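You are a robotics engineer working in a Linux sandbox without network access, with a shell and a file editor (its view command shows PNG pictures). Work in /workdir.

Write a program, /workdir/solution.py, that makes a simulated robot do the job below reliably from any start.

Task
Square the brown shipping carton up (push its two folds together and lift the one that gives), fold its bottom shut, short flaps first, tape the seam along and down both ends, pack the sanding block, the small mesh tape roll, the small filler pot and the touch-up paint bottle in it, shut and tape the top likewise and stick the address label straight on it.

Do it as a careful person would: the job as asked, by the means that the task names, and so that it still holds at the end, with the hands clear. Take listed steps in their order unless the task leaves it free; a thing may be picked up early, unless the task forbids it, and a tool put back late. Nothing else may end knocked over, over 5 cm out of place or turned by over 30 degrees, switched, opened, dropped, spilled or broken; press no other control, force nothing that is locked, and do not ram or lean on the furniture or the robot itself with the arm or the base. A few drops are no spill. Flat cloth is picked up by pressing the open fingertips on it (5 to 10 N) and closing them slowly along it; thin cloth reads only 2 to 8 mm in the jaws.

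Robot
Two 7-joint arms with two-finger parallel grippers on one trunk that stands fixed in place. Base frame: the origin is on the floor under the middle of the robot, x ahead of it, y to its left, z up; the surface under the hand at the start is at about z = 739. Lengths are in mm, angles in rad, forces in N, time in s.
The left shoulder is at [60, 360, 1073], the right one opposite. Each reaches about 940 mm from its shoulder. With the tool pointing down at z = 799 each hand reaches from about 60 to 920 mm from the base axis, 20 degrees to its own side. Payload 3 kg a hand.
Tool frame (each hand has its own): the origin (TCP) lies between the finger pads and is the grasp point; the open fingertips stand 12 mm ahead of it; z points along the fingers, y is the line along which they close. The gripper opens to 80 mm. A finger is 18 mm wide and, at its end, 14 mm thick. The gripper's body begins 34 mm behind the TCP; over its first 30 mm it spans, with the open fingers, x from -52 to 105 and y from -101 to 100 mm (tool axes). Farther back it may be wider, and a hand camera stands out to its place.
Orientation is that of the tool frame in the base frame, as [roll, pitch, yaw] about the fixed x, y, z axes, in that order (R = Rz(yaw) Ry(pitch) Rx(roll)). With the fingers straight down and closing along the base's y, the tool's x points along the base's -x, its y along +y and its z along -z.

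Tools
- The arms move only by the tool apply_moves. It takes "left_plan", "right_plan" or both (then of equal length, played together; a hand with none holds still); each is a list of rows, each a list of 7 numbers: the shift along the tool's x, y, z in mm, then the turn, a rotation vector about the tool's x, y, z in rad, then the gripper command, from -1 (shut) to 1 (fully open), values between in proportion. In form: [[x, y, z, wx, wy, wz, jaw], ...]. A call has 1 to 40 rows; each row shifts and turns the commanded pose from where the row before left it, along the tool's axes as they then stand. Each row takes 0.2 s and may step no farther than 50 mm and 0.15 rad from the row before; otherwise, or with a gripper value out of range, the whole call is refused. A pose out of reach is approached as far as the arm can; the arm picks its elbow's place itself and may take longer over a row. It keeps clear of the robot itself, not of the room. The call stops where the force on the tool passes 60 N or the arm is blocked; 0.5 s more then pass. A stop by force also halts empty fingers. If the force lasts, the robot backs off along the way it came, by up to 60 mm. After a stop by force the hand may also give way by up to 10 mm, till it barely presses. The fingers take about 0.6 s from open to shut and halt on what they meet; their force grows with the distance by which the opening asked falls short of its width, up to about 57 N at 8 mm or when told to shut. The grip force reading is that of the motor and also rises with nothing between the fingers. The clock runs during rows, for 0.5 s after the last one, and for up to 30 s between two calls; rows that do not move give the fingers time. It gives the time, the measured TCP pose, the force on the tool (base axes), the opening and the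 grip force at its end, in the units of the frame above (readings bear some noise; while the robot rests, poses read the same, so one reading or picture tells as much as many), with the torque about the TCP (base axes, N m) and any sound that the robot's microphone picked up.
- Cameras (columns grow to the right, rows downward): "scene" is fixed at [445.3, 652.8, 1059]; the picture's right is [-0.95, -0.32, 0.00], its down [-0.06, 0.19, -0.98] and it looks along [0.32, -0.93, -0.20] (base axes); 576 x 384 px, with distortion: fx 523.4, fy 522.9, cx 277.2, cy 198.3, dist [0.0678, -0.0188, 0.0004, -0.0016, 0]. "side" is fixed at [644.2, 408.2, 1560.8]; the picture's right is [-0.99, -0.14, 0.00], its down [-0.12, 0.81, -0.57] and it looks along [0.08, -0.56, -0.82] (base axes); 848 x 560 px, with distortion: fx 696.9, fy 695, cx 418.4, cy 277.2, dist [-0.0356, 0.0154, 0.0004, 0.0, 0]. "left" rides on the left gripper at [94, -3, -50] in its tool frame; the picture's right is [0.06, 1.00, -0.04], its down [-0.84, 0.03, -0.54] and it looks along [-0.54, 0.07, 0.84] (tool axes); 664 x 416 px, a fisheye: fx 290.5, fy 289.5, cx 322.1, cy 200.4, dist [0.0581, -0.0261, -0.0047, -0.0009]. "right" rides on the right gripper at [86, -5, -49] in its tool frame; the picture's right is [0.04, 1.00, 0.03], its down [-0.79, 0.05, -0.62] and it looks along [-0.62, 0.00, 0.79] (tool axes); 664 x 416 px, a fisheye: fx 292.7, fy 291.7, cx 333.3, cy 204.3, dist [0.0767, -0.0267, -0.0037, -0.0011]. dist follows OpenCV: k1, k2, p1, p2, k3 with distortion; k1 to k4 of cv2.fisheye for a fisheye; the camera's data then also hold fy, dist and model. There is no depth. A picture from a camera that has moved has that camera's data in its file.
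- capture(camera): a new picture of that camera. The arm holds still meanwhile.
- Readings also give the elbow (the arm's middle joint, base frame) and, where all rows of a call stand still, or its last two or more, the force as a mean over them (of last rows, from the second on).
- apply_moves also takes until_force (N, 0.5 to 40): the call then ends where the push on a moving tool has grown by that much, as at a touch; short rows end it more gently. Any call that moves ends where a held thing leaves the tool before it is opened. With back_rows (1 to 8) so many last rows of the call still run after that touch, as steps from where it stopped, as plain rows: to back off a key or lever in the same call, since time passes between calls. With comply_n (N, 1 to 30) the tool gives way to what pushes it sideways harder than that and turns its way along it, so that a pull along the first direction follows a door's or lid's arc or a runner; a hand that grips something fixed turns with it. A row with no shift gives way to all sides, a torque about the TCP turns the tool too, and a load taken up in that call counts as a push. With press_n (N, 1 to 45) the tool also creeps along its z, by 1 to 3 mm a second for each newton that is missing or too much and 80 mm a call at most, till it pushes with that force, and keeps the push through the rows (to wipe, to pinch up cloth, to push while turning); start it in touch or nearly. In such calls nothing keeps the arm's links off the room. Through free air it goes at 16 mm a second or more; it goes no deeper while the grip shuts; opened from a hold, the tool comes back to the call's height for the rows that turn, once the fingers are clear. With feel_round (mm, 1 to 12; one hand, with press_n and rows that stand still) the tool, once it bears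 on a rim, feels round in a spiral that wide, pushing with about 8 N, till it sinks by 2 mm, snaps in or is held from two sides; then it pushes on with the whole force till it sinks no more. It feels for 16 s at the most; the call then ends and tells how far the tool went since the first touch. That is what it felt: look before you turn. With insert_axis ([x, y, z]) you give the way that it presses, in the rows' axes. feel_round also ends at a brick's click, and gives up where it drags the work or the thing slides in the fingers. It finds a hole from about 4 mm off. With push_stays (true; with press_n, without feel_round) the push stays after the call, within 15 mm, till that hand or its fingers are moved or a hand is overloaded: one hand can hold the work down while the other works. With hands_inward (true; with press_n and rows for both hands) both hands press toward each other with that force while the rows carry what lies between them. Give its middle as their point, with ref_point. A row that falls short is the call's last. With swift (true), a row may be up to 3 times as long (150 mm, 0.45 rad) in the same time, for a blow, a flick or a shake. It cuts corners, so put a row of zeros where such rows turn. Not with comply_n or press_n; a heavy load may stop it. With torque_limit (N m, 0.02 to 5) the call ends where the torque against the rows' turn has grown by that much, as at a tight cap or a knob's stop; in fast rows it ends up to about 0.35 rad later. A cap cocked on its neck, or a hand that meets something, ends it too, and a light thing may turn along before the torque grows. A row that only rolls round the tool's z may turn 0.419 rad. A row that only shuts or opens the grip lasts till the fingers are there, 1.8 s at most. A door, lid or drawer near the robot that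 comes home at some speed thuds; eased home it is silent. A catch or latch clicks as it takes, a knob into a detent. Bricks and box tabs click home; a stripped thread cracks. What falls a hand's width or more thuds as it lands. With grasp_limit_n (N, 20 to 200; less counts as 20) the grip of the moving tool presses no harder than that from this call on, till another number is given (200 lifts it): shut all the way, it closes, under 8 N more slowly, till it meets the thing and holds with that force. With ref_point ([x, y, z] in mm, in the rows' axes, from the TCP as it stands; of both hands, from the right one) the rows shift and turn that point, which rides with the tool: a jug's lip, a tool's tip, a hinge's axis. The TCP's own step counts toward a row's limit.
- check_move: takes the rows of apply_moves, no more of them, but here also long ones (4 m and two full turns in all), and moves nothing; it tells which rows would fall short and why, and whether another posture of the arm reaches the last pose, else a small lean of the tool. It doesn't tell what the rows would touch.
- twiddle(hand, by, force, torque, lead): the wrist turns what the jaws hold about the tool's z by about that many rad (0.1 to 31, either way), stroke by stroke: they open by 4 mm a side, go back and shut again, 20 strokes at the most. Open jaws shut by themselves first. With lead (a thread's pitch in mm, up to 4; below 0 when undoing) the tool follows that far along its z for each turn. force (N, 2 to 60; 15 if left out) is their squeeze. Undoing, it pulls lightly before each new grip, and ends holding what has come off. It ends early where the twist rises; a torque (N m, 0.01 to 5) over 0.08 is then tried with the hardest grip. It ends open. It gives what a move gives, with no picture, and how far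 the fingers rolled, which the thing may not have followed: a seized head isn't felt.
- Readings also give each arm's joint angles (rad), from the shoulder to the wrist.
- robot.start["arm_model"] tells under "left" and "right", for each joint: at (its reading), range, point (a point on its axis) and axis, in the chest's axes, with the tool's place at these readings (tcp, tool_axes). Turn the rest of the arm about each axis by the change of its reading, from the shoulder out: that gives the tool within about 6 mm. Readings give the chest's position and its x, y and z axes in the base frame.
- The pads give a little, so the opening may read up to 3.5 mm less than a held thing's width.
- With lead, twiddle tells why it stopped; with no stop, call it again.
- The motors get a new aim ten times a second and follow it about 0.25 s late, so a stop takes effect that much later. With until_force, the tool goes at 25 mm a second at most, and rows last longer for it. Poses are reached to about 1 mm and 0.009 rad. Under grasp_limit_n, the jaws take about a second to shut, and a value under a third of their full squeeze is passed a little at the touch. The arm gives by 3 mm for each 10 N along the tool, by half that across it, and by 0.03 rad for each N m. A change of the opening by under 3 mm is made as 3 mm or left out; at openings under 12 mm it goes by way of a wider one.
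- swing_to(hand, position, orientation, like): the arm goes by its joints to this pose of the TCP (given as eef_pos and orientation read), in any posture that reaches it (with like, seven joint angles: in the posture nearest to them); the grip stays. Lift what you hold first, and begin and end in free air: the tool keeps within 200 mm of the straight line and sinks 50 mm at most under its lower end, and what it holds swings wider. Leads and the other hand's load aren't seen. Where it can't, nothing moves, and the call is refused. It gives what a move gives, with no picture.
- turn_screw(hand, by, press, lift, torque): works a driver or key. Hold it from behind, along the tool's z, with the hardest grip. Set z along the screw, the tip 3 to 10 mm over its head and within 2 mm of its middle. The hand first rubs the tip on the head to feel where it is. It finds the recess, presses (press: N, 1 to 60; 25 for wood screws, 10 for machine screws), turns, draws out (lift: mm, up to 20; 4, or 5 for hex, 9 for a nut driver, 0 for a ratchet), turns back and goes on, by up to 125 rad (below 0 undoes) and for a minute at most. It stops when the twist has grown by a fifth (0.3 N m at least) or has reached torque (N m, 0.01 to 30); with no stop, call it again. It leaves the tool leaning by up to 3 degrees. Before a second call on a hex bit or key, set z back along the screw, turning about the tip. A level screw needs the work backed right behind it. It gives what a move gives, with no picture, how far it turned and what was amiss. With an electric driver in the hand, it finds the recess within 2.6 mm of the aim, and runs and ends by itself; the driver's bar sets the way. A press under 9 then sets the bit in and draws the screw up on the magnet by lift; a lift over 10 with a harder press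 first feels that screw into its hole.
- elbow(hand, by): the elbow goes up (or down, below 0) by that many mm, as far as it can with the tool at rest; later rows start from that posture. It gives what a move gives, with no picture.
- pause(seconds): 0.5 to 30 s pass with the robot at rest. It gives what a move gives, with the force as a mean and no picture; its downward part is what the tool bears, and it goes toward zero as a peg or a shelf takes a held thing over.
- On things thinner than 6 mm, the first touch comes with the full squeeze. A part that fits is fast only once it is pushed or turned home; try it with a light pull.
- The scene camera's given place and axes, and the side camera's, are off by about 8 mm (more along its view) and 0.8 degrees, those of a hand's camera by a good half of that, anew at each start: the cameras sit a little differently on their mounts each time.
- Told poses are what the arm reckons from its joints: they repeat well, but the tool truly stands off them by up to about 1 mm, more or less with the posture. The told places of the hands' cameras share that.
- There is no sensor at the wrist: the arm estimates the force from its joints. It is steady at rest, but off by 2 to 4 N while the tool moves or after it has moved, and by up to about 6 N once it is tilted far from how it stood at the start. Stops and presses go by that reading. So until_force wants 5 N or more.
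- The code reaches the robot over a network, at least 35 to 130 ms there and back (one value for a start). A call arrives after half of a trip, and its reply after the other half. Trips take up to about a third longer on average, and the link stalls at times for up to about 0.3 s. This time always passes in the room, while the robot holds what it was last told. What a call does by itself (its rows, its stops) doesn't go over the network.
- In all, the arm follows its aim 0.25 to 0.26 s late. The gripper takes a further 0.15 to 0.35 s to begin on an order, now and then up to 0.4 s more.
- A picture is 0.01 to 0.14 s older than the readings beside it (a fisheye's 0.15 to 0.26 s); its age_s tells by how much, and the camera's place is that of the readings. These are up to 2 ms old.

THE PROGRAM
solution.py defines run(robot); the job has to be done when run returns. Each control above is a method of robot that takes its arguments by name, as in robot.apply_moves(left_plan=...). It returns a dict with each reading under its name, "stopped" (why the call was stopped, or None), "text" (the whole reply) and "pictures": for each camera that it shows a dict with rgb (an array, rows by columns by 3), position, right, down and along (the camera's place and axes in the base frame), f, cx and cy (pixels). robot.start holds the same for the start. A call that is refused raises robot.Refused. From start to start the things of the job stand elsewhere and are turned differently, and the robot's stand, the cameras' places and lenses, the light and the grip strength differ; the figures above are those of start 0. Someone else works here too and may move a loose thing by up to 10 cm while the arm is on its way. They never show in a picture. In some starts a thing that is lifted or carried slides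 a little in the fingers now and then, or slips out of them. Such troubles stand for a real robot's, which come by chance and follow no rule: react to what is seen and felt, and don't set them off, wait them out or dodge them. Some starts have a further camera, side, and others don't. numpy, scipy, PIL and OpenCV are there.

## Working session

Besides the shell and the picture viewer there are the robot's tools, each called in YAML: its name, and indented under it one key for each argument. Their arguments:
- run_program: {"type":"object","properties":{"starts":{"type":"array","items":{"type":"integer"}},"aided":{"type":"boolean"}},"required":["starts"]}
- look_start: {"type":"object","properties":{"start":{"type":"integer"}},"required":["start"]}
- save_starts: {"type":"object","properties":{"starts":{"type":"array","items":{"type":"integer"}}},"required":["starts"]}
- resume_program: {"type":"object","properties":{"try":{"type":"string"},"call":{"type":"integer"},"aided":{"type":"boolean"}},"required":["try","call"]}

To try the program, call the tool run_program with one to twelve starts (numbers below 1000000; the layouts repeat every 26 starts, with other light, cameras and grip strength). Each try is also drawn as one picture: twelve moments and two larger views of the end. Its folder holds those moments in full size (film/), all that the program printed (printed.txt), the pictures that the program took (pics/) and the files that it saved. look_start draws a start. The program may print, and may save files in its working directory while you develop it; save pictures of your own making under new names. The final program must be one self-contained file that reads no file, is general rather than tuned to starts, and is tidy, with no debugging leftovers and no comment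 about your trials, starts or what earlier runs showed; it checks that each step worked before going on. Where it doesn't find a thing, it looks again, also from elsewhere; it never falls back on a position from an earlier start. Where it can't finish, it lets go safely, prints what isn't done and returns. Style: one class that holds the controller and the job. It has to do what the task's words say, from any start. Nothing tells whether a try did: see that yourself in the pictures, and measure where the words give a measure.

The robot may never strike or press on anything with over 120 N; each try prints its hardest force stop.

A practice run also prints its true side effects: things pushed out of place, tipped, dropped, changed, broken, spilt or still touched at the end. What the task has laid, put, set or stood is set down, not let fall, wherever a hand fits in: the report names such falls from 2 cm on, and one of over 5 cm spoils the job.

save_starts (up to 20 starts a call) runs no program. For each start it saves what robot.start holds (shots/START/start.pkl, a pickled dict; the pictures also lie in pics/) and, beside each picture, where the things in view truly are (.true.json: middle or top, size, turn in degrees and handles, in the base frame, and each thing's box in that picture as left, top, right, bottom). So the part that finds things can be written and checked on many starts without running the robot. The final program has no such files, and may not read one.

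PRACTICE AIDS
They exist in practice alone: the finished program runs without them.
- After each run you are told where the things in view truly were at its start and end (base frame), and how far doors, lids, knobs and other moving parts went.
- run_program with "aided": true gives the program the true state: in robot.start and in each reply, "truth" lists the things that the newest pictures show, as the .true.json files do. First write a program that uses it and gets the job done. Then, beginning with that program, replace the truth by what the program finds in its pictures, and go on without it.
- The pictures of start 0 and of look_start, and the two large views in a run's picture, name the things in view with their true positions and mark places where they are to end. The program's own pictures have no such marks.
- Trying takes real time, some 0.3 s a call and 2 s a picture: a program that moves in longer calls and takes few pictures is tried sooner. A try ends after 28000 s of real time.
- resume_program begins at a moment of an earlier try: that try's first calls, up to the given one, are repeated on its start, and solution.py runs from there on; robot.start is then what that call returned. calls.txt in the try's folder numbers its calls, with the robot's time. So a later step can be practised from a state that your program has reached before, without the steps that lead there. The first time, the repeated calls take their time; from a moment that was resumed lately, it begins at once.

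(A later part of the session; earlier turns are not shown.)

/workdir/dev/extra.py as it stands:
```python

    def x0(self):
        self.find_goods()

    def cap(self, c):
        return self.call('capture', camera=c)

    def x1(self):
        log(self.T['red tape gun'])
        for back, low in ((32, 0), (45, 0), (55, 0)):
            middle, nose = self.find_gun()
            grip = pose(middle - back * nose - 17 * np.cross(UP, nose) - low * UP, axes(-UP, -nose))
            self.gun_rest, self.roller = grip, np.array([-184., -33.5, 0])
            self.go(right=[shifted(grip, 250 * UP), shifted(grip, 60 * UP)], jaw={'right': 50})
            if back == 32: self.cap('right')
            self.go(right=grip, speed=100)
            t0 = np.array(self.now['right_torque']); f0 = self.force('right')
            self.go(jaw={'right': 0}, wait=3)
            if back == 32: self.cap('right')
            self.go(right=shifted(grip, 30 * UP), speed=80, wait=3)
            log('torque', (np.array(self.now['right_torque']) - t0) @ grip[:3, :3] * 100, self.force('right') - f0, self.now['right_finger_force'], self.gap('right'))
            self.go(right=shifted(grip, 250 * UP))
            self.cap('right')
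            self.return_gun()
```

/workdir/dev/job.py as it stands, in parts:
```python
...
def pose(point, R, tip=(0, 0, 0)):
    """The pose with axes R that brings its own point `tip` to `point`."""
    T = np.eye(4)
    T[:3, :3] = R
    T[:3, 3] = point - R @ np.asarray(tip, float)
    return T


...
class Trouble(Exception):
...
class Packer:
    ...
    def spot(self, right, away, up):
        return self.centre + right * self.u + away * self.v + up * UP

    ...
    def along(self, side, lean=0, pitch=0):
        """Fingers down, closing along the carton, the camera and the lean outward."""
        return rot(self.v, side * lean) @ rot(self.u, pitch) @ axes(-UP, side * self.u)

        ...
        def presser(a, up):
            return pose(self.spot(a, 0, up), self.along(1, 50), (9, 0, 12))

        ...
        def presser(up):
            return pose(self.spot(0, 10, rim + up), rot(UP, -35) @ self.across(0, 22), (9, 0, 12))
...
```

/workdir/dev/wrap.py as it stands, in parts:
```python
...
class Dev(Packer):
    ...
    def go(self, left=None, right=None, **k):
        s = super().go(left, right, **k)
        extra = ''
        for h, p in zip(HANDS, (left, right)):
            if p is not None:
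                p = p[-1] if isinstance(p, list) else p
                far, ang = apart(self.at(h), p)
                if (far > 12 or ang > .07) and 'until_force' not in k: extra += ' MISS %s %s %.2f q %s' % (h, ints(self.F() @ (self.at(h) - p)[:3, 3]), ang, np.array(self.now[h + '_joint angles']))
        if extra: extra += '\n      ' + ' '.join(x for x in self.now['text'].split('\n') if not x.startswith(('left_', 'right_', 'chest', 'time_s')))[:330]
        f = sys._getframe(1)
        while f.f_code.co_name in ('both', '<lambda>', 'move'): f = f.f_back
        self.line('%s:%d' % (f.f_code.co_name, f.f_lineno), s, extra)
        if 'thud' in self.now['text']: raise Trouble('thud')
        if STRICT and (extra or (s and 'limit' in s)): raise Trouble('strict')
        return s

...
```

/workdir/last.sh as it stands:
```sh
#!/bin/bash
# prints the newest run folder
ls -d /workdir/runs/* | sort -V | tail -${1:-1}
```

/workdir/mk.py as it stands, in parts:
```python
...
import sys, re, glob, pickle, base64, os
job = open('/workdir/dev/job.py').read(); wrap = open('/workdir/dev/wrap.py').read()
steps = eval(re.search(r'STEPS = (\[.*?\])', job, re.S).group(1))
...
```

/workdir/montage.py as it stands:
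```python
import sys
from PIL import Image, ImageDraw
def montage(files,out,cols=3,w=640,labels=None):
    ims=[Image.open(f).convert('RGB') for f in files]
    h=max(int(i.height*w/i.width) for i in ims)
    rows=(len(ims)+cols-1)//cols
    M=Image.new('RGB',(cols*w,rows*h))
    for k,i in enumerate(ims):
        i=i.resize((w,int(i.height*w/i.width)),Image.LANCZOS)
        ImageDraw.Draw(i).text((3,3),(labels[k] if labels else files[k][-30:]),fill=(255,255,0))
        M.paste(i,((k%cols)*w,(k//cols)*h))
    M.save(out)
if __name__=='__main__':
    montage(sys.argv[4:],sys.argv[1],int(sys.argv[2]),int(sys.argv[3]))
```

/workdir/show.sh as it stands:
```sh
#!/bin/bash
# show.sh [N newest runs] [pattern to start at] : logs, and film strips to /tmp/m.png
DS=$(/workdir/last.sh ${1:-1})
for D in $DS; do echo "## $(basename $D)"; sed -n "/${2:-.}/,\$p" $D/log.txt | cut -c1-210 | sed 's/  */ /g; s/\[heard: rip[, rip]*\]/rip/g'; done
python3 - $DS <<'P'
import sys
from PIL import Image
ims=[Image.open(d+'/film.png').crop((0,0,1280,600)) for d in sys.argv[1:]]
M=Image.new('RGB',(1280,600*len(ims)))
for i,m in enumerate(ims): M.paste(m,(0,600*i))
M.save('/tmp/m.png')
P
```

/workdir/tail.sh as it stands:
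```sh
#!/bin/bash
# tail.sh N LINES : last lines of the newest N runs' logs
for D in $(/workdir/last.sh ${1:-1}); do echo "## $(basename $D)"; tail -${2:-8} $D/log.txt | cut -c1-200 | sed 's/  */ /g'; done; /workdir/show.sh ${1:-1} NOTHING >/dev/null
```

```bash
cd /workdir && sed -n '/def square/,/def tip/p' dev/job.py && for s in 2 12; do echo "## $s"; head -18 runs/056_start$s/log.txt | cut -c1-200; done; for r in 054_start2 054_start12 053_start1; do echo "## $r"; sed -n '/== square/,/== stand/p' runs/$r/log.txt | cut -c1-200; done
```

```text
    def square(self):
        def lifter(a, up, lean):
            return pose(self.spot(205 + a, self.hook, up), self.across(-lean, 20), (8, 40, 12))

        def stop(a, up, lean):
            return pose(self.spot(205 + a, self.hook / 3, up), self.along(1, lean), (-9, 0, 12))

        def arc(t, press=0):
            slide = -np.interp(t, [15, 25, 40, 65], [0, 55, 120, 195])
            k = np.interp(t, [13, 25, 45], [8, 4, 3])
            lean = np.interp(t, [15, 35, 45, 68, 74, 90], [-18, -6, 3, 23, 23, 42])
            climb = max(0, 117 * sin(lean) - 55 * cos(lean) - 3)
            return (lifter(slide - 170 - (240 - k) * cos(t), 4 + (240 - k) * sin(t) - press, np.interp(t, [13, 40, 55, 73], [7, 20, 20, 5])),
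                    stop(slide + 4 * sin(t) - (k + climb) * cos(t) + 2 * (lean < -10), 1.5 + 18 * max(0, sin(lean)) + climb, lean))
        self.go([lifter(-410, 120, 7), lifter(-417, 15, 7), lifter(-417, 2.5, 7)], [stop(12, 120, -18), stop(10, 10, -18), stop(10, 1, -18)], jaw={'right': 50})
        for s, lift in ((4, 0), (5, 10), (7, 55), (10, 55), (12, 55)):
            self.go(lifter(-410 + s, 2.5 + lift, 7), stop(-s + 3, 1, -18), speed=40)
        self.go(*map(list, zip(*[arc(t) for t in range(15, 71, 5)], arc(74), arc(74, 4))), speed=80)
        self.go(*map(list, zip(*[arc(t, 4) for t in (79, 85, 90)])), speed=80)
        self.place(self.spot(-73, 0, 0), self.yaw)

    def brace(self):
        def presser(a, up):
            return pose(self.spot(a, 0, up), self.along(1, 50), (9, 0, 12))

        def folder(t, off=0):
            r = 50
            return pose(self.spot(0, -46 - r * cos(t) - (2 + off) * sin(t), 246 - r * sin(t) + (2 + off) * cos(t)), self.along(-1, 0, 40), (0, -40, 12))
        self.go(right=[shifted(self.aim['right'], 15 * self.u), presser(125, 275), presser(56, 275)], jaw={'right': 70})
        self.go(right=[presser(56, 247), presser(57, 239)], speed=60)
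        L = self.aim['left']
        self.go(left=[shifted(L, 4 * UP), shifted(L, 25 * UP - 15 * self.u), shifted(L, 50 * UP - 60 * self.v - 40 * self.u), shifted(folder(0, 40), -60 * self.u), folder(0, 20)])
        self.go(left=[folder(t) for t in range(0, 101, 10)], speed=80)
        self.go(left=[folder(t, 10) for t in range(100, 19, -20)] + [folder(0, 40), self.aside(-1, 186)])
        self.go(right=[presser(37, 245), presser(37, 280), presser(170, 280)], speed=150)

    def tip(self, depth, height, grip, roll, slant):
## 2
== survey t=0
1 survey:585 L 0,0,2 R -1,1,2 | c=0,0,6 y0 tilt0 th2   
== make_room t=2
== square t=2
2 square:200 L 0,-1,2 R -1,1,4 | c=0,0,6 y0 tilt0 th2   
3 square:202 L -7,-1,2 R 5,1,3 | c=0,0,6 y0 tilt0 th2   
4 square:202 L -10,0,0 R 7,0,3 | c=0,0,10 y0 tilt1 th2   
5 square:202 L -9,-1,1 R 9,1,2 | c=0,-1,33 y0 tilt8 th2   
6 square:202 L -14,-1,1 R 13,0,1 | c=0,-1,33 y-1 tilt8 th2   
7 square:202 L -15,-1,2 R 15,0,2 | c=0,0,33 y-1 tilt13 th15   
8 square:203 L -4,0,10 R 3,1,-4 | c=-106,0,122 y0 tilt73 th76   
9 square:204 L -2,3,16 R 1,1,0 | c=-77,1,122 y5 tilt89 th89   
== brace t=18
10 brace:214 L -1,1,16 R 1,2,0 | c=-5,0,122 y5 tilt89 th89   
11 brace:215 L -1,2,15 R -1,1,16 | c=-5,0,122 y1 tilt89 th89   
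12 brace:217 L 0,0,1 R 1,2,2 | c=-125,-3,41 y-1 tilt9 th22 block -312,90,18 t0   
13 brace:218 L 1,0,1 R 1,2,1 | c=-125,-3,41 y-1 tilt9 th22   
14 brace:219 L 2,-1,1 R 1,2,0 | c=-125,-3,41 y-1 tilt9 th22   
## 12
== survey t=0
1 survey:585 L 0,0,0 R 1,0,0 | c=0,0,6 y0 tilt0 th2   
== make_room t=2
== square t=2
2 square:200 L 1,2,1 R 2,-1,1 | c=0,0,6 y0 tilt0 th2   
3 square:202 L -7,1,0 R 8,-2,2 | c=-1,0,6 y0 tilt0 th2   
4 square:202 L -7,0,-1 R 10,-1,0 | c=-1,1,10 y0 tilt1 th2   
5 square:202 L -7,2,0 R 10,-1,-1 | c=-1,0,33 y0 tilt8 th2   
6 square:202 L -12,1,1 R 16,-1,0 | c=-1,1,33 y0 tilt8 th2   
7 square:202 L -13,1,2 R 18,-2,1 | c=0,1,33 y0 tilt13 th15   
8 square:203 L -3,-2,14 R 3,0,-6 | c=-107,1,122 y0 tilt73 th75   
9 square:204 L 0,1,19 R 0,-1,-2 | c=-76,1,124 y0 tilt89 th89   
== brace t=17
10 brace:214 L 2,1,18 R -1,-1,-3 | c=-3,1,124 y0 tilt89 th89   
11 brace:215 L 2,2,18 R 0,-1,14 | c=-3,1,124 y0 tilt89 th89   
12 brace:217 L 0,2,0 R 1,0,-2 | c=-114,-1,49 y-1 tilt20 th24 pot -267,57,30 t0   
13 brace:218 L 2,0,-1 R 1,0,-2 | c=-114,-1,49 y-1 tilt20 th24   
14 brace:219 L 1,1,1 R 0,1,-1 | c=-114,-1,49 y-1 tilt20 th24   
## 054_start2
== square t=2
2 square:200 L 0,-1,2 R -1,1,4 | c=0,0,6 y0 tilt0 th2   
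3 square:202 L -8,-1,2 R 5,1,3 | c=0,0,6 y0 tilt0 th2   
4 square:202 L -10,0,0 R 7,1,3 | c=0,0,10 y0 tilt1 th2   
5 square:202 L -9,-2,0 R 8,1,2 | c=-1,-1,33 y0 tilt8 th2   
6 square:202 L -14,-1,1 R 14,0,1 | c=0,0,33 y-1 tilt8 th3   
7 square:202 L -16,0,3 R 16,1,2 | c=0,0,34 y-1 tilt13 th15   
8 square:203 L -4,0,10 R 2,1,-5 | c=-106,0,122 y0 tilt73 th76   
9 square:204 L -3,2,14 R 1,2,0 | c=-79,-1,122 y0 tilt88 th88   
== brace t=18
10 brace:214 L -2,2,16 R 1,3,1 | c=-6,-1,122 y1 tilt88 th88   
11 brace:215 L -3,2,15 R 0,0,8 | c=-5,0,122 y0 tilt88 th88   
12 brace:217 L 0,2,1 R 1,3,2 | c=-74,-6,39 y0 tilt3 th23    [heard: thud]
13 brace:218 L 1,0,0 R 2,3,1 | c=-74,-6,39 y0 tilt3 th23   
14 brace:219 L 1,2,3 R 1,3,1 | c=-74,-6,39 y0 tilt3 th23   
15 brace:220 L 0,-1,0 R 0,2,0 | c=-74,-6,39 y0 tilt3 th23   
== steer t=35
16 steer:255 L 0,0,1 R -2,-1,1 | c=-74,-6,39 y0 tilt3 th23   
17 steer:256 L -1,0,1 R -2,-2,2 | c=-74,-6,39 y0 tilt3 th23   
18 steer:258 L 1,0,2 R -1,1,1 | c=-17,-3,39 y21 tilt3 th23   
19 steer:259 L 1,0,1 R -1,1,2 | c=-17,-3,39 y21 tilt3 th23   
20 steer:260 L 0,-2,2 R -1,0,1 | c=-17,-3,39 y21 tilt3 th23   
== stand t=46
## 054_start12
== square t=2
2 square:200 L 1,1,1 R 2,-1,0 | c=0,0,6 y0 tilt0 th2   
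3 square:202 L -7,0,0 R 9,-2,2 | c=-1,1,6 y0 tilt0 th2   
4 square:202 L -8,0,-1 R 11,-1,0 | c=-1,1,10 y0 tilt1 th2   
5 square:202 L -8,2,0 R 11,0,-1 | c=0,1,33 y0 tilt8 th2   
6 square:202 L -14,2,1 R 16,-1,0 | c=-1,1,33 y0 tilt8 th2   
7 square:202 L -15,1,2 R 19,-2,1 | c=0,1,34 y0 tilt13 th15   
8 square:203 L -4,-1,11 R 4,0,-6 | c=-107,1,122 y0 tilt73 th76   
9 square:204 L -1,2,19 R -1,0,-2 | c=-79,1,124 y0 tilt88 th88   
== brace t=19
10 brace:214 L 0,2,17 R 1,-1,-2 | c=-6,1,124 y0 tilt88 th88   
11 brace:215 L 0,3,17 R 1,-4,9 | c=-6,1,124 y0 tilt88 th88   
12 brace:217 L 0,1,1 R -1,-1,10 | c=-5,1,129 y-1 tilt88 th84   
13 brace:218 L 0,-5,3 R 1,5,9 | c=-1,11,124 y-5 tilt88 th88 b:86,0,0,0   
14 brace:219 L 1,2,3 R 0,3,9 | c=-1,10,124 y-1 tilt88 th88 b:42,0,0,0   
15 brace:220 L 0,2,3 R 1,-1,-1 | c=-12,10,122 y-6 tilt82 th82 b:42,0,-4,0   
== steer t=36
16 steer:255 L 0,0,2 R 1,-1,0 | c=-12,10,122 y-6 tilt82 th82   
17 steer:256 L 0,0,2 R 1,-2,1 | c=-6,5,122 y0 tilt83 th83   
18 steer:258 L 1,0,2 R -1,0,2 | c=-11,5,126 y3 tilt85 th83   
19 steer:259 L 2,1,1 R 1,0,-1 | c=-11,4,122 y1 tilt82 th82   
20 steer:260 L 1,1,2 R 0,-1,0 | c=-11,4,122 y1 tilt82 th82   
== stand t=48
## 053_start1
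== square t=2
2 square:198 L 0,2,2 R -3,-2,-1 | c=0,0,6 y0 tilt0 th2   
3 square:200 L -8,2,1 R 7,-1,3 | c=0,1,6 y0 tilt0 th2   
4 square:200 L -9,2,-1 R 8,0,1 | c=-1,0,10 y0 tilt1 th2   
5 square:200 L -10,1,1 R 9,0,1 | c=-1,1,34 y0 tilt8 th2   
6 square:200 L -16,1,1 R 14,0,2 | c=-1,1,34 y0 tilt8 th2   
7 square:200 L -17,1,2 R 16,0,0 | c=-2,1,34 y0 tilt13 th15   
8 square:201 L -3,0,8 R 2,0,-2 | c=-108,1,121 y0 tilt73 th75   
9 square:202 L -1,2,7 R -1,0,-2 | c=-77,2,123 y0 tilt88 th88   
== brace t=19
10 brace:212 L -1,3,7 R -1,-2,0 | c=-3,2,123 y0 tilt88 th88   
11 brace:213 L 0,5,7 R -1,-5,19 | c=-4,2,123 y0 tilt88 th88   
12 brace:215 L 1,2,0 R -3,-3,18 | c=-3,2,124 y0 tilt88 th88   
13 brace:216 L 0,-1,1 R -2,-4,19 | c=-4,2,123 y-2 tilt88 th88 b:95,0,0,0   
14 brace:217 L 0,1,0 R -3,-3,20 | c=-4,2,123 y-1 tilt88 th88 b:47,0,0,0   
15 brace:218 L -1,0,1 R -2,-2,-1 | c=-13,2,122 y0 tilt84 th84 b:47,0,-4,0   
== steer t=36
16 steer:253 L 1,0,1 R -2,1,0 | c=-13,2,122 y0 tilt84 th84   
17 steer:254 L 1,0,1 R -2,0,0 | c=-11,0,123 y1 tilt84 th84   
18 steer:256 L 1,0,0 R -1,-2,2 | c=-12,1,124 y0 tilt85 th84   
19 steer:257 L 1,1,0 R -1,-2,0 | c=-14,0,122 y1 tilt83 th83   
20 steer:258 L 0,1,0 R -2,-1,0 | c=-14,0,122 y1 tilt83 th83   
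== stand t=46
```

```bash
cd /workdir && ls runs/056_start12/ runs/056_start12/film runs/056_start12/pics | head -60; python3 montage.py /tmp/m.png 4 400 $(ls runs/056_start12/film/*.png | head -12)
```

```text
runs/056_start12/:
after_brace.pkl
after_make_room.pkl
after_square.pkl
after_stand.pkl
after_steer.pkl
after_survey.pkl
calls.txt
film
film.png
log.txt
pics
printed.txt
solution.py

runs/056_start12/film:
00_0s.png
01_6s.png
02_11s.png
03_18s.png
04_26s.png
05_33s.png
06_39s.png
07_45s.png
08_54s.png
09_59s.png
10_67s.png
11_71s.png

runs/056_start12/pics:
000_left.json
000_left.png
000_right.json
000_right.png
000_scene.json
000_scene.png
000_side.json
000_side.png
```

View /tmp/m.png

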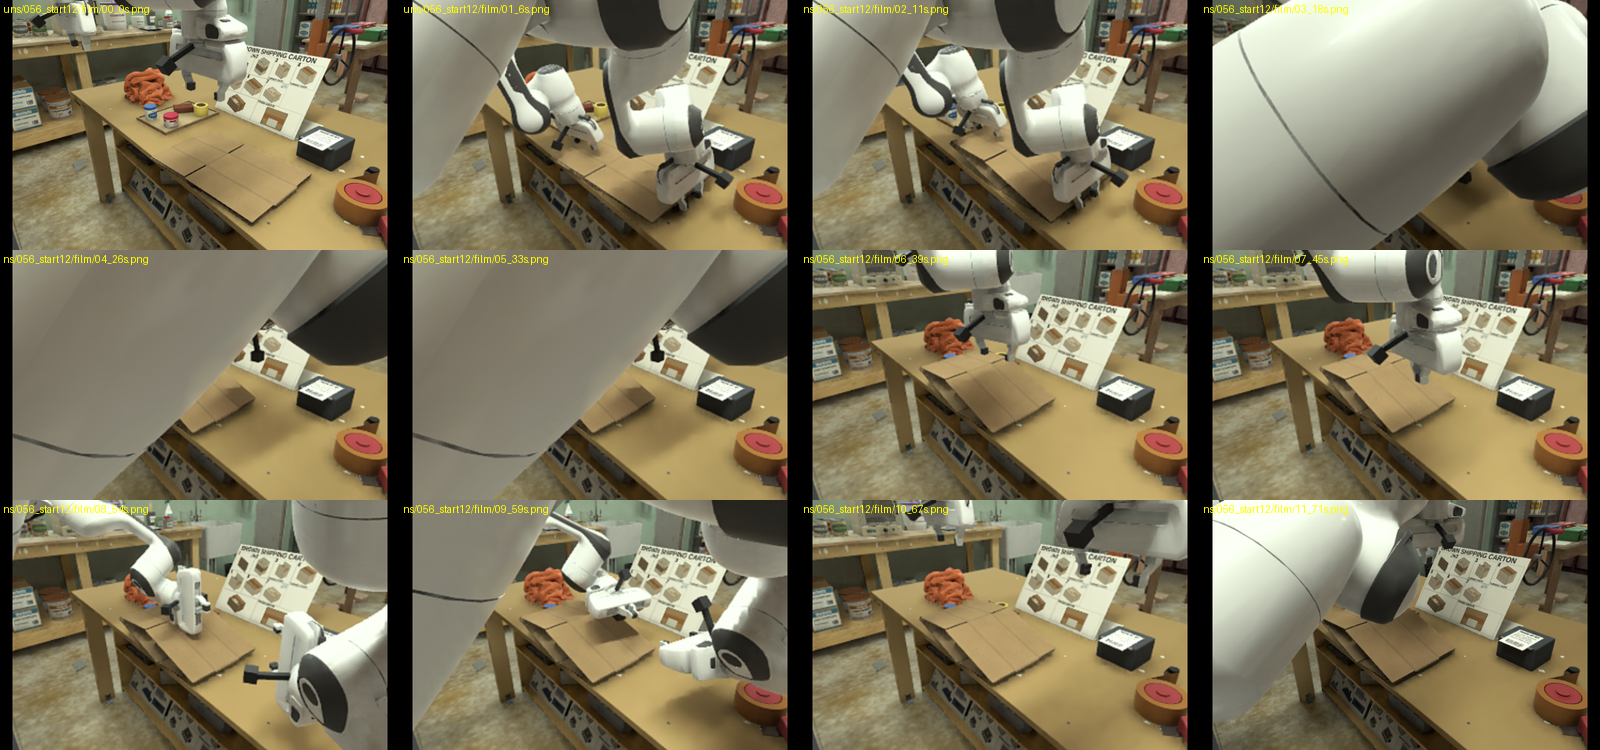

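```bash
cd /workdir && python3 - <<'P'
s=open('dev/job.py').read()
s=s.replace("return pose(self.spot(a, 0, up), self.along(1, 50), (9, 0, 12))","return pose(self.spot(a, 0, up), self.along(1, 40), (9, 0, 12))")
s=s.replace("presser(125, 275), presser(56, 275)]","presser(125, 275), presser(61, 275)]")
s=s.replace("[presser(56, 247), presser(57, 239)]","[presser(61, 247), presser(62, 239)]")
open('dev/job.py','w').write(s)
w=open('dev/wrap.py').read()
w=w.replace("        if 'thud' in self.now['text']: raise Trouble('thud')\n","        if 'thud' in self.now['text']: raise Trouble('thud')\n        if f.f_code.co_name in ('brace', 'steer', 'tip') and self.T['C left wall']['now'] < 55 and self.T['C left wall']['n'] == self.n: raise Trouble('collapsed')\n")
open('dev/wrap.py','w').write(w)
P
./mk.py - survey label
```

```text
(no output)
```

run_program:
  starts: [2,12]
  aided: true

```text
start 2: the program ran to its end; ended at 410 s after 165 calls; force stops 0; side effects: none; picture: runs/057_start2/film.png
truly, at the start (base frame, mm): brown shipping carton middle [666.0, -182.0, 732.0], turned -79.0 degrees; sanding block middle [699.0, 124.0, 749.0], turned -88.0 degrees; brown shipping carton inside top [622.0, -190.0, 819.0], turned -79.0 degrees; small mesh tape roll middle [834.0, 180.0, 761.0], turned -145.0 degrees; small filler pot middle [705.0, 226.0, 762.0], turned -14.0 degrees; touch-up paint bottle middle [836.0, 87.0, 768.0], turned 152.0 degrees; address label middle [892.0, -353.0, 806.0], turned -107.0 degrees; brown shipping carton front bottom flap middle [574.0, -199.0, 732.0], turned to 0.0 degrees (shut 90.0, open 0.0); brown shipping carton left bottom flap middle [571.0, -164.0, 739.0], turned to 0.0 degrees (shut 90.0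, open 0.0); brown shipping carton back bottom flap middle [605.0, -366.0, 742.0], turned to 0.0 degrees (shut 90.0, open 0.0); brown shipping carton right bottom flap middle [616.0, -400.0, 735.0], turned to -0.0 degrees (shut 90.0, open 0.0); brown shipping carton left wall middle [659.0, -147.0, 739.0], turned to 2.0 degrees (shut 90.0, open 0.0); brown shipping carton back wall middle [698.0, -349.0, 742.0], turned to 178.0 degrees (shut 90.0, open 0.0); brown shipping carton right wall middle [704.0, -383.0, 735.0], turned to 2.0 degrees (shut 90.0, open 0.0); brown shipping carton left top flap middle [747.0, -130.0, 739.0], turned to 0.0 degrees (shut 90.0, open 0.0); brown shipping carton front top flap middle [758.0, -164.0, 732.0], turned to 0.0 degrees (shut 90.0, open 0.0)
truly, at the end (base frame, mm): brown shipping carton middle [631.0, -37.0, 783.0], turned -20.0 degrees; sanding block middle [610.0, -86.0, 798.0], turned -21.0 degrees; brown shipping carton inside top [600.0, -118.0, 738.0], turned -20.0 degrees; small mesh tape roll middle [610.0, -88.0, 759.0], turned -14.0 degrees; small filler pot middle [613.0, -156.0, 762.0], turned -62.0 degrees; touch-up paint bottle middle [539.0, -134.0, 770.0], turned 91.0 degrees; address label middle [586.0, -156.0, 836.0], turned -111.0 degrees; brown shipping carton back top flap middle [591.0, -161.0, 834.0], turned to 89.2 degrees (shut 90.0, open 0.0); brown shipping carton right top flap middle [676.0, -148.0, 830.0], turned to 89.7 degrees (shut 90.0, open 0.0); brown shipping carton front top flap middle [615.0, -77.0, 834.0], turned to 89.3 degrees (shut 90.0, open 0.0); brown shipping carton left top flap middle [530.0, -90.0, 830.0], turned to 89.7 degrees (shut 90.0, open 0.0); brown shipping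 carton back wall middle [576.0, -202.0, 783.0], turned to 92.3 degrees (shut 90.0, open 0.0); brown shipping carton right wall middle [717.0, -162.0, 783.0], turned to 87.7 degrees (shut 90.0, open 0.0); brown shipping carton back bottom flap middle [591.0, -161.0, 732.0], turned to 90.0 degrees (shut 90.0, open 0.0); brown shipping carton left wall middle [489.0, -77.0, 783.0], turned to 87.7 degrees (shut 90.0, open 0.0); brown shipping carton front bottom flap middle [615.0, -77.0, 732.0], turned to 90.0 degrees (shut 90.0, open 0.0)
truly, parts that move: brown shipping carton front bottom flap turns from 90 (shut) to 0 (open) degrees: 0 at the start, -3.9 to 90.3 on the way, 90 at the end; brown shipping carton left bottom flap turns from 90 (shut) to 0 (open) degrees: 0 at the start, 0 to 94.3 on the way, 89.7 at the end; brown shipping carton back bottom flap turns from 90 (shut) to 0 (open) degrees: 0 at the start, 0 to 90.1 on the way, 90 at the end; brown shipping carton right bottom flap turns from 90 (shut) to 0 (open) degrees: -0 at the start, -0 to 91.7 on the way, 89.7 at the end; brown shipping carton left wall turns from 90 (shut) to 0 (open) degrees: 2 at the start, 2 to 90.2 on the way, 87.7 at the end; brown shipping carton back wall turns from 90 (shut) to 0 (open) degrees: 178 at the start, 89.8 to 178 on the way, 92.3 at the end; brown shipping carton right wall turns from 90 (shut) to 0 (open) degrees: 2 at the start, 2 to 90.2 on the way, 87.7 at the end; brown shipping carton left top flap turns from 90 (shut) to 0 (open) degrees: 0 at the start, 0 to 91.2 on the way, 89.7 at the end

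start 12: the program ran to its end; ended at 314 s after 128 calls; force stops 0; side effects: owner carton left top is still touched; owner carton right top is still touched; owner carton front top is still touched; picture: runs/057_start12/film.png
truly, at the start (base frame, mm): brown shipping carton middle [686.0, 55.0, 745.0], turned -87.0 degrees; sanding block middle [857.0, 401.0, 762.0], turned 63.0 degrees; brown shipping carton inside top [642.0, 53.0, 832.0], turned -87.0 degrees; small mesh tape roll middle [887.0, 317.0, 772.0], turned 113.0 degrees; small filler pot middle [729.0, 311.0, 774.0], turned 29.0 degrees; touch-up paint bottle middle [705.0, 420.0, 779.0], turned -174.0 degrees; address label middle [929.0, -190.0, 818.0], turned -92.0 degrees; brown shipping carton back bottom flap middle [601.0, -119.0, 755.0], turned to 0.0 degrees (shut 90.0, open 0.0); brown shipping carton right bottom flap middle [607.0, -154.0, 748.0], turned to -0.0 degrees (shut 90.0, open 0.0); brown shipping carton back wall middle [695.0, -115.0, 755.0], turned to 178.0 degrees (shut 90.0, open 0.0); brown shipping carton right wall middle [697.0, -150.0, 748.0], turned to 2.0 degrees (shut 90.0, open 0.0); brown shipping carton front bottom flap middle [593.0, 50.0, 745.0], turned to 0.0 degrees (shut 90.0, open 0.0); brown shipping carton left bottom flap middle [595.0, 86.0, 752.0], turned to 0.0 degrees (shut 90.0, open 0.0); brown shipping carton left wall middle [685.0, 90.0, 752.0], turned to 2.0 degrees (shut 90.0, open 0.0); brown shipping carton back top flap middle [789.0, -110.0, 755.0], turned to 0.0 degrees (shut 90.0, open 0.0); brown shipping carton right top flap middle [787.0, -145.0, 748.0], turned to -0.0 degrees (shut 90.0, open 0.0)
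truly, at the end (base frame, mm): brown shipping carton middle [664.0, -19.0, 796.0], turned -12.0 degrees; sanding block middle [651.0, -72.0, 807.0], turned 168.0 degrees; brown shipping carton inside top [647.0, -104.0, 751.0], turned -12.0 degrees; small mesh tape roll middle [651.0, -69.0, 770.0], turned -146.0 degrees; small filler pot middle [662.0, -143.0, 773.0], turned -11.0 degrees; touch-up paint bottle middle [571.0, -128.0, 780.0], turned 147.0 degrees; address label middle [929.0, -190.0, 818.0], turned -92.0 degrees; brown shipping carton front top flap middle [656.0, -61.0, 851.0], turned to 84.3 degrees (shut 90.0, open 0.0); brown shipping carton back top flap middle [635.0, -190.0, 889.0], turned to 0.4 degrees (shut 90.0, open 0.0); brown shipping carton back wall middle [635.0, -190.0, 796.0], turned to 92.3 degrees (shut 90.0, open 0.0); brown shipping carton left top flap middle [573.0, -87.0, 839.0], turned to 94.7 degrees (shut 90.0, open 0.0); brown shipping carton back bottom flap middle [644.0, -148.0, 745.0], turned to 90.1 degrees (shut 90.0, open 0.0); brown shipping carton front bottom flap middle [656.0, -61.0, 745.0], turned to 90.1 degrees (shut 90.0, open 0.0); brown shipping carton left bottom flap middle [573.0, -87.0, 749.0], turned to 89.9 degrees (shut 90.0, open 0.0); brown shipping carton left wall middle [530.0, -80.0, 796.0], turned to 87.7 degrees (shut 90.0, open 0.0); red tape gun middle [775.0, -397.0, 772.0], turned 40.0 degrees
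truly, parts that move: brown shipping carton back bottom flap turns from 90 (shut) to 0 (open) degrees: 0 at the start, 0 to 90.3 on the way, 90.1 at the end; brown shipping carton right bottom flap turns from 90 (shut) to 0 (open) degrees: -0 at the start, -0 to 92.5 on the way, 89.9 at the end; brown shipping carton back wall turns from 90 (shut) to 0 (open) degrees: 178 at the start, 89.3 to 178 on the way, 92.3 at the end; brown shipping carton right wall turns from 90 (shut) to 0 (open) degrees: 2 at the start, 2 to 90.7 on the way, 87.7 at the end; brown shipping carton front bottom flap turns from 90 (shut) to 0 (open) degrees: 0 at the start, -4.2 to 90.3 on the way, 90.1 at the end; brown shipping carton left bottom flap turns from 90 (shut) to 0 (open) degrees: 0 at the start, 0 to 93.6 on the way, 89.9 at the end; brown shipping carton left wall turns from 90 (shut) to 0 (open) degrees: 2 at the start, 2 to 90.7 on the way, 87.7 at the end; brown shipping carton back top flap turns from 90 (shut) to 0 (open) degrees: 0 at the start, -0.1 to 4.7 on the way, 0.4 at the end
```

```bash
cd /workdir && ./show.sh 2 "== fetch_gun" | cut -c1-170 | grep -v "^[0-9]* tip\|return_gun:" | awk 'NR<=135' ; ./tail.sh 1 14
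```

```text
## 057_start2
== fetch_gun t=101
41 fetch_gun:334 L -1,0,2 R -2,-1,2 | c=0,-1,136 y0 th88 
42 fetch_gun:335 L 0,-1,2 R -2,2,3 | c=0,-1,136 y0 th88 
43 fetch_gun:336 L 0,-1,3 R -1,3,2 | c=0,-1,136 y0 th88 gun -34,17,0 roller 465,298,29 gripr 22/40 
44 fetch_gun:337 L 0,0,1 R -2,2,-3 | c=0,-1,136 y0 th88 gun -33,17,0 roller 466,297,248 gripr 22/40 
45 fetch_gun:338 L -1,0,0 R -1,1,-4 | c=0,-1,136 y0 th88 gun -32,19,1 roller 222,119,280 gripr 22/41 
== shut_bottom t=116
46 shut:344 L 0,-2,2 R -1,2,-2 | c=0,0,136 y0 th88 gun -32,18,2 roller 221,120,280 
47 shut:345 L 0,0,4 R -2,2,-3 | c=0,0,136 y0 th88 b:89,89,51,48 gun -33,18,1 roller 221,120,280 
48 shut:346 L 0,-2,9 R -2,2,-3 | c=-6,0,136 y-1 th88 b:89,89,70,65 gun -33,18,1 roller 221,120,280 
49 shut:347 L 0,0,14 R -2,2,-3 | c=-5,0,136 y-1 th88 b:90,90,90,90 gun -33,18,2 roller 221,120,280 
== tape_bottom t=123
50 tape:353 L 1,-1,13 R -1,3,-2 | c=0,0,136 y1 th88 gun -32,18,2 roller 1,150,142 
51 tape:356 L 0,-1,12 R -2,3,4 | c=1,0,136 y1 th88 gun -32,18,2 roller 1,79,198 rip
52 tape:357 L 0,-2,1 R -2,2,6 | c=1,0,136 y1 th88 gun -32,18,2 roller 1,80,198 
53 tape:358 L -2,-2,2 R 0,2,4 | c=0,0,136 y1 th88 gun -32,19,2 roller -1,-69,198 rip
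54 tape:359 L 0,-1,0 R -1,2,2 | c=0,0,136 y1 th88 gun -32,19,1 roller -1,-68,198 
55 tape:360 L -1,-5,16 R -1,2,2 | c=1,0,136 y1 th88 gun -32,19,1 roller 0,-69,198 
56 tape:362 L 2,4,13 R -2,-5,0 | c=-1,4,136 y2 th88 gun -34,18,2 roller -1,-131,141 rip
57 tape:364 L 2,2,14 R 0,-3,-3 | c=-1,3,136 y2 th88 gun -33,17,1 roller 0,-132,142 [heard: snap]
58 tape:367 L 1,1,14 R -1,3,-4 | c=-1,2,136 y2 th88 gun -33,18,1 roller 0,-159,146 
59 tape:368 L -2,-1,2 R -2,2,-4 | c=0,1,136 y2 th88 gun -33,18,1 roller 250,-1,286 
== return_gun t=146
== turn_over t=156
64 ready:270 L 1,2,2 R -2,0,2 | c=0,1,136 y2 th88 
65 swing L 1,1,1 R -2,0,2 | c=0,1,136 y2 th88 
== pack t=188
78 ready:270 L 1,1,2 R -1,2,2 | c=-2,-1,52 y-2 th88 
79 pick:445 L 1,0,3 R -2,1,2 | w=-89,-2,52 y-2 th88 
80 pick:446 L 0,-1,3 R -2,1,2 | w=-89,-2,52 y-2 th88 
81 pick:447 L 0,-1,2 R -2,1,2 | w=-89,-2,52 y-2 th88 gripl 46/19 
82 pick:448 L 0,0,1 R -2,1,1 | c=-2,-1,52 y-2 th88 bottle -239,153,108 t0 gripl 46/18 
83 pick:449 L 1,0,-1 R -1,0,1 | c=-2,-1,52 y-2 th88 bottle -101,-5,256 t12 gripl 46/19 
84 pack:462 L 0,0,-1 R -2,1,0 | c=-2,-1,52 y-2 th88 bottle 22,0,246 t12 
85 pack:464 L 2,-1,1 R -2,1,0 | c=0,0,52 y0 th88 bottle 36,-41,60 t19 
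86 pack:465 L 1,0,2 R -2,1,0 | c=0,-1,52 y0 th88 bottle 36,-42,42 t19 1 (left hand): the force on the tool changed by as much as w 
87 pack:466 L 2,-2,1 R -2,1,0 | c=0,-1,52 y0 th88 bottle 35,-47,38 t0 
88 pack:467 L 1,0,2 R -2,0,1 | c=0,-1,52 y0 th88 
89 pick:445 L 0,-2,2 R -1,0,2 | c=0,-1,52 y0 th88 
90 pick:446 L 0,-1,4 R -1,-1,3 | c=0,-1,52 y0 th88 
91 pick:447 L -1,-2,2 R -1,-1,3 | c=0,-1,52 y0 th88 gripl 54/18 
92 pick:448 L -1,-1,0 R 0,0,3 | c=0,-1,52 y0 th88 pot -352,-11,100 t0 gripl 54/18 
93 pick:449 L 1,2,0 R -2,0,4 | c=0,-1,52 y0 th88 pot -101,-4,260 t6 gripl 54/18 
94 pack:462 L 0,-2,-2 R -2,0,4 | c=0,-1,52 y0 th88 pot 23,-1,252 t6 
95 pack:464 L -1,1,11 R -2,0,4 | c=0,-3,52 y0 th88 pot 32,25,46 t4 
96 pack:465 L 0,0,1 R -2,0,4 | c=1,-1,52 y0 th88 pot 31,23,46 t4 bottle 36,-48,38 t0 1 (left hand): the force on the tool changed by as much as w 
97 pack:466 L 1,0,2 R -2,0,4 | c=1,-1,52 y0 th88 pot 30,20,30 t5 bottle 37,-57,38 t0 
98 pack:467 L 1,0,1 R -2,-1,4 | c=0,-1,52 y0 th88 
99 pick:445 L 0,0,2 R -2,0,4 | c=0,-1,52 y0 th88 
100 pick:446 L 1,0,3 R -3,0,3 | w=-87,-5,52 y0 th88 
101 pick:447 L 1,0,3 R -3,0,3 | w=-87,-5,52 y0 th88 gripl 53/18 
102 pick:448 L 0,0,1 R -2,0,3 | c=0,-1,52 y0 th88 roll -333,126,100 t0 gripl 53/18 
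103 pick:449 L 0,0,1 R -2,1,4 | c=0,-1,52 y0 th88 roll -100,-3,258 t6 gripl 53/19 
104 pack:462 L 0,-1,1 R -2,1,3 | c=0,-1,52 y0 th88 roll -24,1,248 t6 
105 pack:464 L 0,-1,1 R -2,1,2 | c=0,0,52 y0 th88 roll -32,-4,40 t0 
106 pack:465 L 0,-1,1 R -2,0,3 | c=0,0,52 y0 th88 roll -32,-5,28 t0 1 (left hand): the force on the tool changed by as much as w 
107 pack:466 L 1,-1,1 R -2,1,2 | c=0,0,52 y0 th88 
108 pack:467 L 1,0,0 R -2,1,2 | c=0,0,52 y0 th88 
109 pick:445 L 0,0,1 R -1,2,2 | c=0,0,52 y0 th88 
110 pick:446 L 1,-1,3 R -1,2,2 | c=0,0,52 y0 th88 
111 pick:447 L -1,-2,3 R -1,2,2 | c=0,0,52 y0 th88 gripl 48/18 
112 pick:448 L 0,0,1 R -1,2,2 | c=0,0,52 y0 th88 block -249,6,88 t0 gripl 48/18 
113 pick:449 L 1,1,2 R 0,2,2 | c=0,0,52 y0 th88 block -100,-1,274 t6 gripl 48/18 
114 pack:462 L 0,0,2 R 0,2,2 | c=0,0,52 y0 th88 block -26,-1,264 t6 
115 pack:464 L 1,0,3 R 0,1,2 | c=0,0,52 y0 th88 block -33,-5,78 t0 
116 pack:465 L 2,-1,1 R 0,0,3 | c=0,0,52 y0 th88 block -33,-5,68 t1 1 (left hand): the force on the tool changed by as much as w 
117 pack:466 L 1,-1,2 R 1,0,3 | c=0,0,52 y0 th88 block -34,-6,66 t3 
118 pack:467 L 0,0,0 R 1,0,3 | c=0,0,52 y0 th88 
119 pack:468 L 1,0,2 R 1,1,2 | c=0,0,52 y0 th88 
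== short_top t=290
120 ready:270 L 1,1,2 R -2,0,2 | c=0,0,52 y0 th88 
121 fold_short:299 L -1,-1,2 R -1,0,3 | c=0,0,52 y0 th88 
122 fold_short:300 L 0,-6,3 R 0,4,5 | c=1,3,52 y-1 th88 t:40,0,1,1 pot 32,25,30 t5 bottle 36,-53,38 t0 roll -31,-1,28 t0 block -33,-2,66 t3 
123 fold_short:301 L -2,-3,7 R 0,4,4 | c=1,3,52 y-1 th88 t:91,0,0,1 
124 fold_short:302 L -2,-3,6 R 0,1,6 | c=0,3,52 y-1 th88 
125 fold_short:303 L 1,-2,1 R 0,1,8 | c=0,3,52 y0 th88 
== long_top t=305
126 fold_long:313 L 0,-2,1 R 0,1,7 | c=0,0,52 y0 th88 
127 fold_long:314 L -1,-2,13 R 3,1,7 | c=2,0,52 y0 th88 t:90,0,90,0 pot 33,22,30 t5 bottle 38,-56,38 t0 roll -30,-5,28 t0 block -32,-6,66 t3 
128 fold_long:315 L -1,-2,13 R 0,1,2 | c=1,0,52 y0 th88 
129 fold_long:316 L -2,-3,15 R -3,4,8 | c=1,0,52 y0 th88 t:90,0,90,89 
130 fold_long:317 L -1,0,2 R -1,2,-1 | c=1,-1,52 y0 th88 t:89,0,52,43 
== fetch_again t=318
131 fetch_gun:334 L -1,-1,4 R -1,0,2 | c=2,-1,52 y0 th88 
132 fetch_gun:335 L -1,-1,3 R -1,0,4 | c=2,-1,52 y0 th88 
133 fetch_gun:336 L -1,0,3 R -1,-1,4 | c=2,-1,52 y0 th88 gun -32,16,0 roller 472,285,29 gripr 22/41 
134 fetch_gun:337 L -1,-1,2 R -2,2,-3 | c=2,-1,52 y0 th88 gun -32,17,1 roller 472,284,247 gripr 22/41 
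135 fetch_gun:338 L 0,-2,1 R 1,3,-2 | c=2,-1,52 y0 th88 gun -31,17,1 roller 221,120,279 gripr 22/41 
== shut_top t=332
136 shut:344 L 1,0,2 R 0,1,-3 | c=0,0,52 y0 th88 gun -31,18,1 roller 219,122,280 
137 shut:345 L -1,-2,4 R 0,1,-3 | c=0,0,52 y0 th88 t:89,0,52,48 gun -31,18,1 roller 219,122,280 
138 shut:346 L 2,0,9 R 0,1,-3 | c=0,0,52 y0 th88 t:89,0,68,68 gun -31,18,1 roller 219,122,280 
139 shut:347 L -1,-1,14 R 0,1,-3 | c=0,0,52 y0 th88 t:90,0,90,90 gun -30,18,1 roller 219,122,280 
== tape_top t=340
140 tape:353 L 1,-1,13 R -1,2,-2 | c=0,0,52 y0 th88 gun -31,18,0 roller 1,151,58 
141 tape:356 L -1,-2,14 R -1,4,-4 | c=0,0,52 y0 th88 gun -31,18,1 roller 1,80,114 rip
142 tape:357 L 0,-1,1 R -1,4,-3 | c=0,0,52 y0 th88 gun -30,18,1 roller 0,81,114 rip
143 tape:358 L 1,0,2 R 0,2,4 | c=1,0,52 y0 th88 gun -31,18,1 roller 1,-67,114 rip
144 tape:359 L 0,-1,2 R 0,1,5 | c=1,0,52 y0 th88 gun -31,19,1 roller 0,-68,114 
145 tape:360 L -2,-4,16 R 0,1,4 | c=0,0,52 y0 th88 gun -31,19,1 roller 0,-68,114 
146 tape:362 L 0,1,15 R -2,-4,1 | c=-1,3,52 y0 th88 gun -32,18,2 roller 0,-131,57 pot 31,25,30 t5 bottle 36,-53,38 t0 roll -32,-2,28 t0 block -34,-3,66 t3 rip
147 tape:364 L 1,1,14 R 0,-3,-3 | c=-1,2,52 y0 th88 gun -32,18,2 roller 0,-133,59 [heard: snap]
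148 tape:367 L 1,0,14 R -3,2,-1 | c=-1,2,52 y0 th88 gun -32,17,1 roller 1,-160,62 
149 tape:368 L 1,-1,2 R 0,3,-5 | c=0,1,52 y0 th88 gun -32,18,1 roller 250,0,204 
== return_again t=365
== label t=375
154 label:479 L 1,0,0 R -2,-1,2 | c=0,1,52 y0 th88 
155 label:489 L 0,0,1 R -2,-2,3 | c=0,0,52 y0 th88 
156 label:490 L 1,0,1 R -2,-1,4 | c=0,0,52 y0 th88 label 175,293,84 t0 y-5 
157 label:491 L 1,-1,1 R -2,-5,6 | c=0,0,52 y0 th88 label 175,297,88 t2 y-5 
158 label:492 L 2,0,1 R -1,-1,3 | c=0,0,52 y0 th88 label 171,256,194 t54 y-5 
159 label:493 L 0,0,1 R -1,-1,3 | c=0,0,52 y0 th88 label 41,18,160 t57 y0 
160 label:494 L -1,0,1 R -2,-1,4 | c=0,0,52 y0 th88 label 41,3,122 t9 y0 
161 label:495 L -1,0,1 R -1,-2,4 | c=0,0,52 y0 th88 label 41,0,120 t11 y0 
162 label:496 L 1,0,2 R -1,0,1 | c=8,-40,52 y-9 th88 pot 41,-23,30 t5 bottle 34,-101,38 t0 roll -25,-41,28 t0 block -27,-41,66 t3 label 49,-40,130 t35 y-9 
163 label:497 L 0,-1,1 R 1,1,1 | c=8,-40,52 y-9 th88 label 47,-51,106 t2 y-9 
164 label:498 L 0,1,1 R -1,0,2 | c=6,-40,52 y-8 th88 label 46,-49,104 t1 y-9 
165 label:499 L 1,0,2 R 0,0,1 | c=6,-40,52 y-8 th88 
## 057_start12
== fetch_gun t=98
40 fetch_gun:334 L 0,-1,1 R 0,-1,-1 | c=0,-1,136 y0 th88 
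41 fetch_gun:335 L 1,0,1 R 1,0,-1 | c=0,-1,136 y0 th88 
42 fetch_gun:336 L 0,0,1 R 1,-1,-1 | c=0,-1,136 y0 th88 gun -34,18,-1 roller 177,316,28 gripr 22/23 
43 fetch_gun:337 L 1,0,1 R 1,-1,-5 | c=0,-1,136 y0 th88 gun -35,17,-1 roller 178,317,247 gripr 21/22 
44 fetch_gun:338 L 1,0,2 R 0,-1,-6 | c=0,-1,136 y0 th88 gun -34,18,0 roller 220,120,280 gripr 21/22 
== shut_bottom t=112
45 shut:344 L 1,-1,1 R -1,0,-6 | c=0,0,136 y0 th88 gun -34,18,-1 roller 221,122,280 
46 shut:345 L 2,1,2 R 0,0,-6 | c=0,0,136 y0 th88 b:89,89,51,48 gun -34,18,-1 roller 221,122,279 
47 shut:346 L 0,-1,10 R 0,0,-6 | c=-3,0,136 y0 th88 b:89,89,69,67 gun -35,18,-1 roller 221,121,280 
48 shut:347 L 1,1,15 R 0,0,-6 | c=-2,1,136 y0 th88 b:90,90,90,90 gun -35,18,-1 roller 221,121,280 
== tape_bottom t=120
49 tape:353 L 2,1,14 R 0,0,-7 | c=0,-1,136 y0 th88 gun -34,18,0 roller 1,151,141 
50 tape:356 L 1,0,14 R 0,2,1 | c=0,-1,136 y0 th88 gun -34,17,-1 roller 1,82,201 rip
51 tape:357 L 0,0,2 R -1,1,3 | c=0,-1,136 y0 th88 gun -34,17,-1 roller 1,82,201 
## 057_start12
119 pack:467 L 0,0,1 R 1,-1,0 | c=0,0,52 y0 th88 
120 pack:468 L 1,0,2 R 1,-2,0 | c=0,0,52 y0 th88 
== short_top t=295
121 ready:270 L 0,1,1 R 0,0,0 | c=0,0,52 y0 th88 
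122 fold_short:299 L 0,0,0 R -1,-2,-1 | c=0,0,52 y0 th88 
123 fold_short:300 L -1,-4,0 R 2,1,0 | c=0,1,52 y0 th88 t:41,40,1,1 
124 fold_short:301 L 0,-1,4 R 2,1,0 | c=0,1,52 y-1 th88 t:89,40,0,1 
125 fold_short:302 L 1,1,4 R 1,0,2 | c=0,1,52 y-1 th88 t:90,90,0,0 
126 fold_short:303 L -1,0,0 R 2,-1,4 | c=0,1,52 y-1 th88 
== long_top t=309
127 fold_long:313 L 1,-1,2 R 1,-2,3 | c=0,0,52 y0 th88 
128 fold_long:314 L -2,-6,20 R 2,2,-10 | c=1,1,52 y0 th88 t:95,95,84,0 pot 36,21,30 t5 roll -34,-5,26 t0 block -31,-5,64 t4 MISS left 1,1,12 0.02 q [ 0.1 0.9 0.6 1.6 0.1 0.7 -1.4]
 left joints allow a turn about the tool's z of: [2.793, -0.524] 
TROUBLE strict
```

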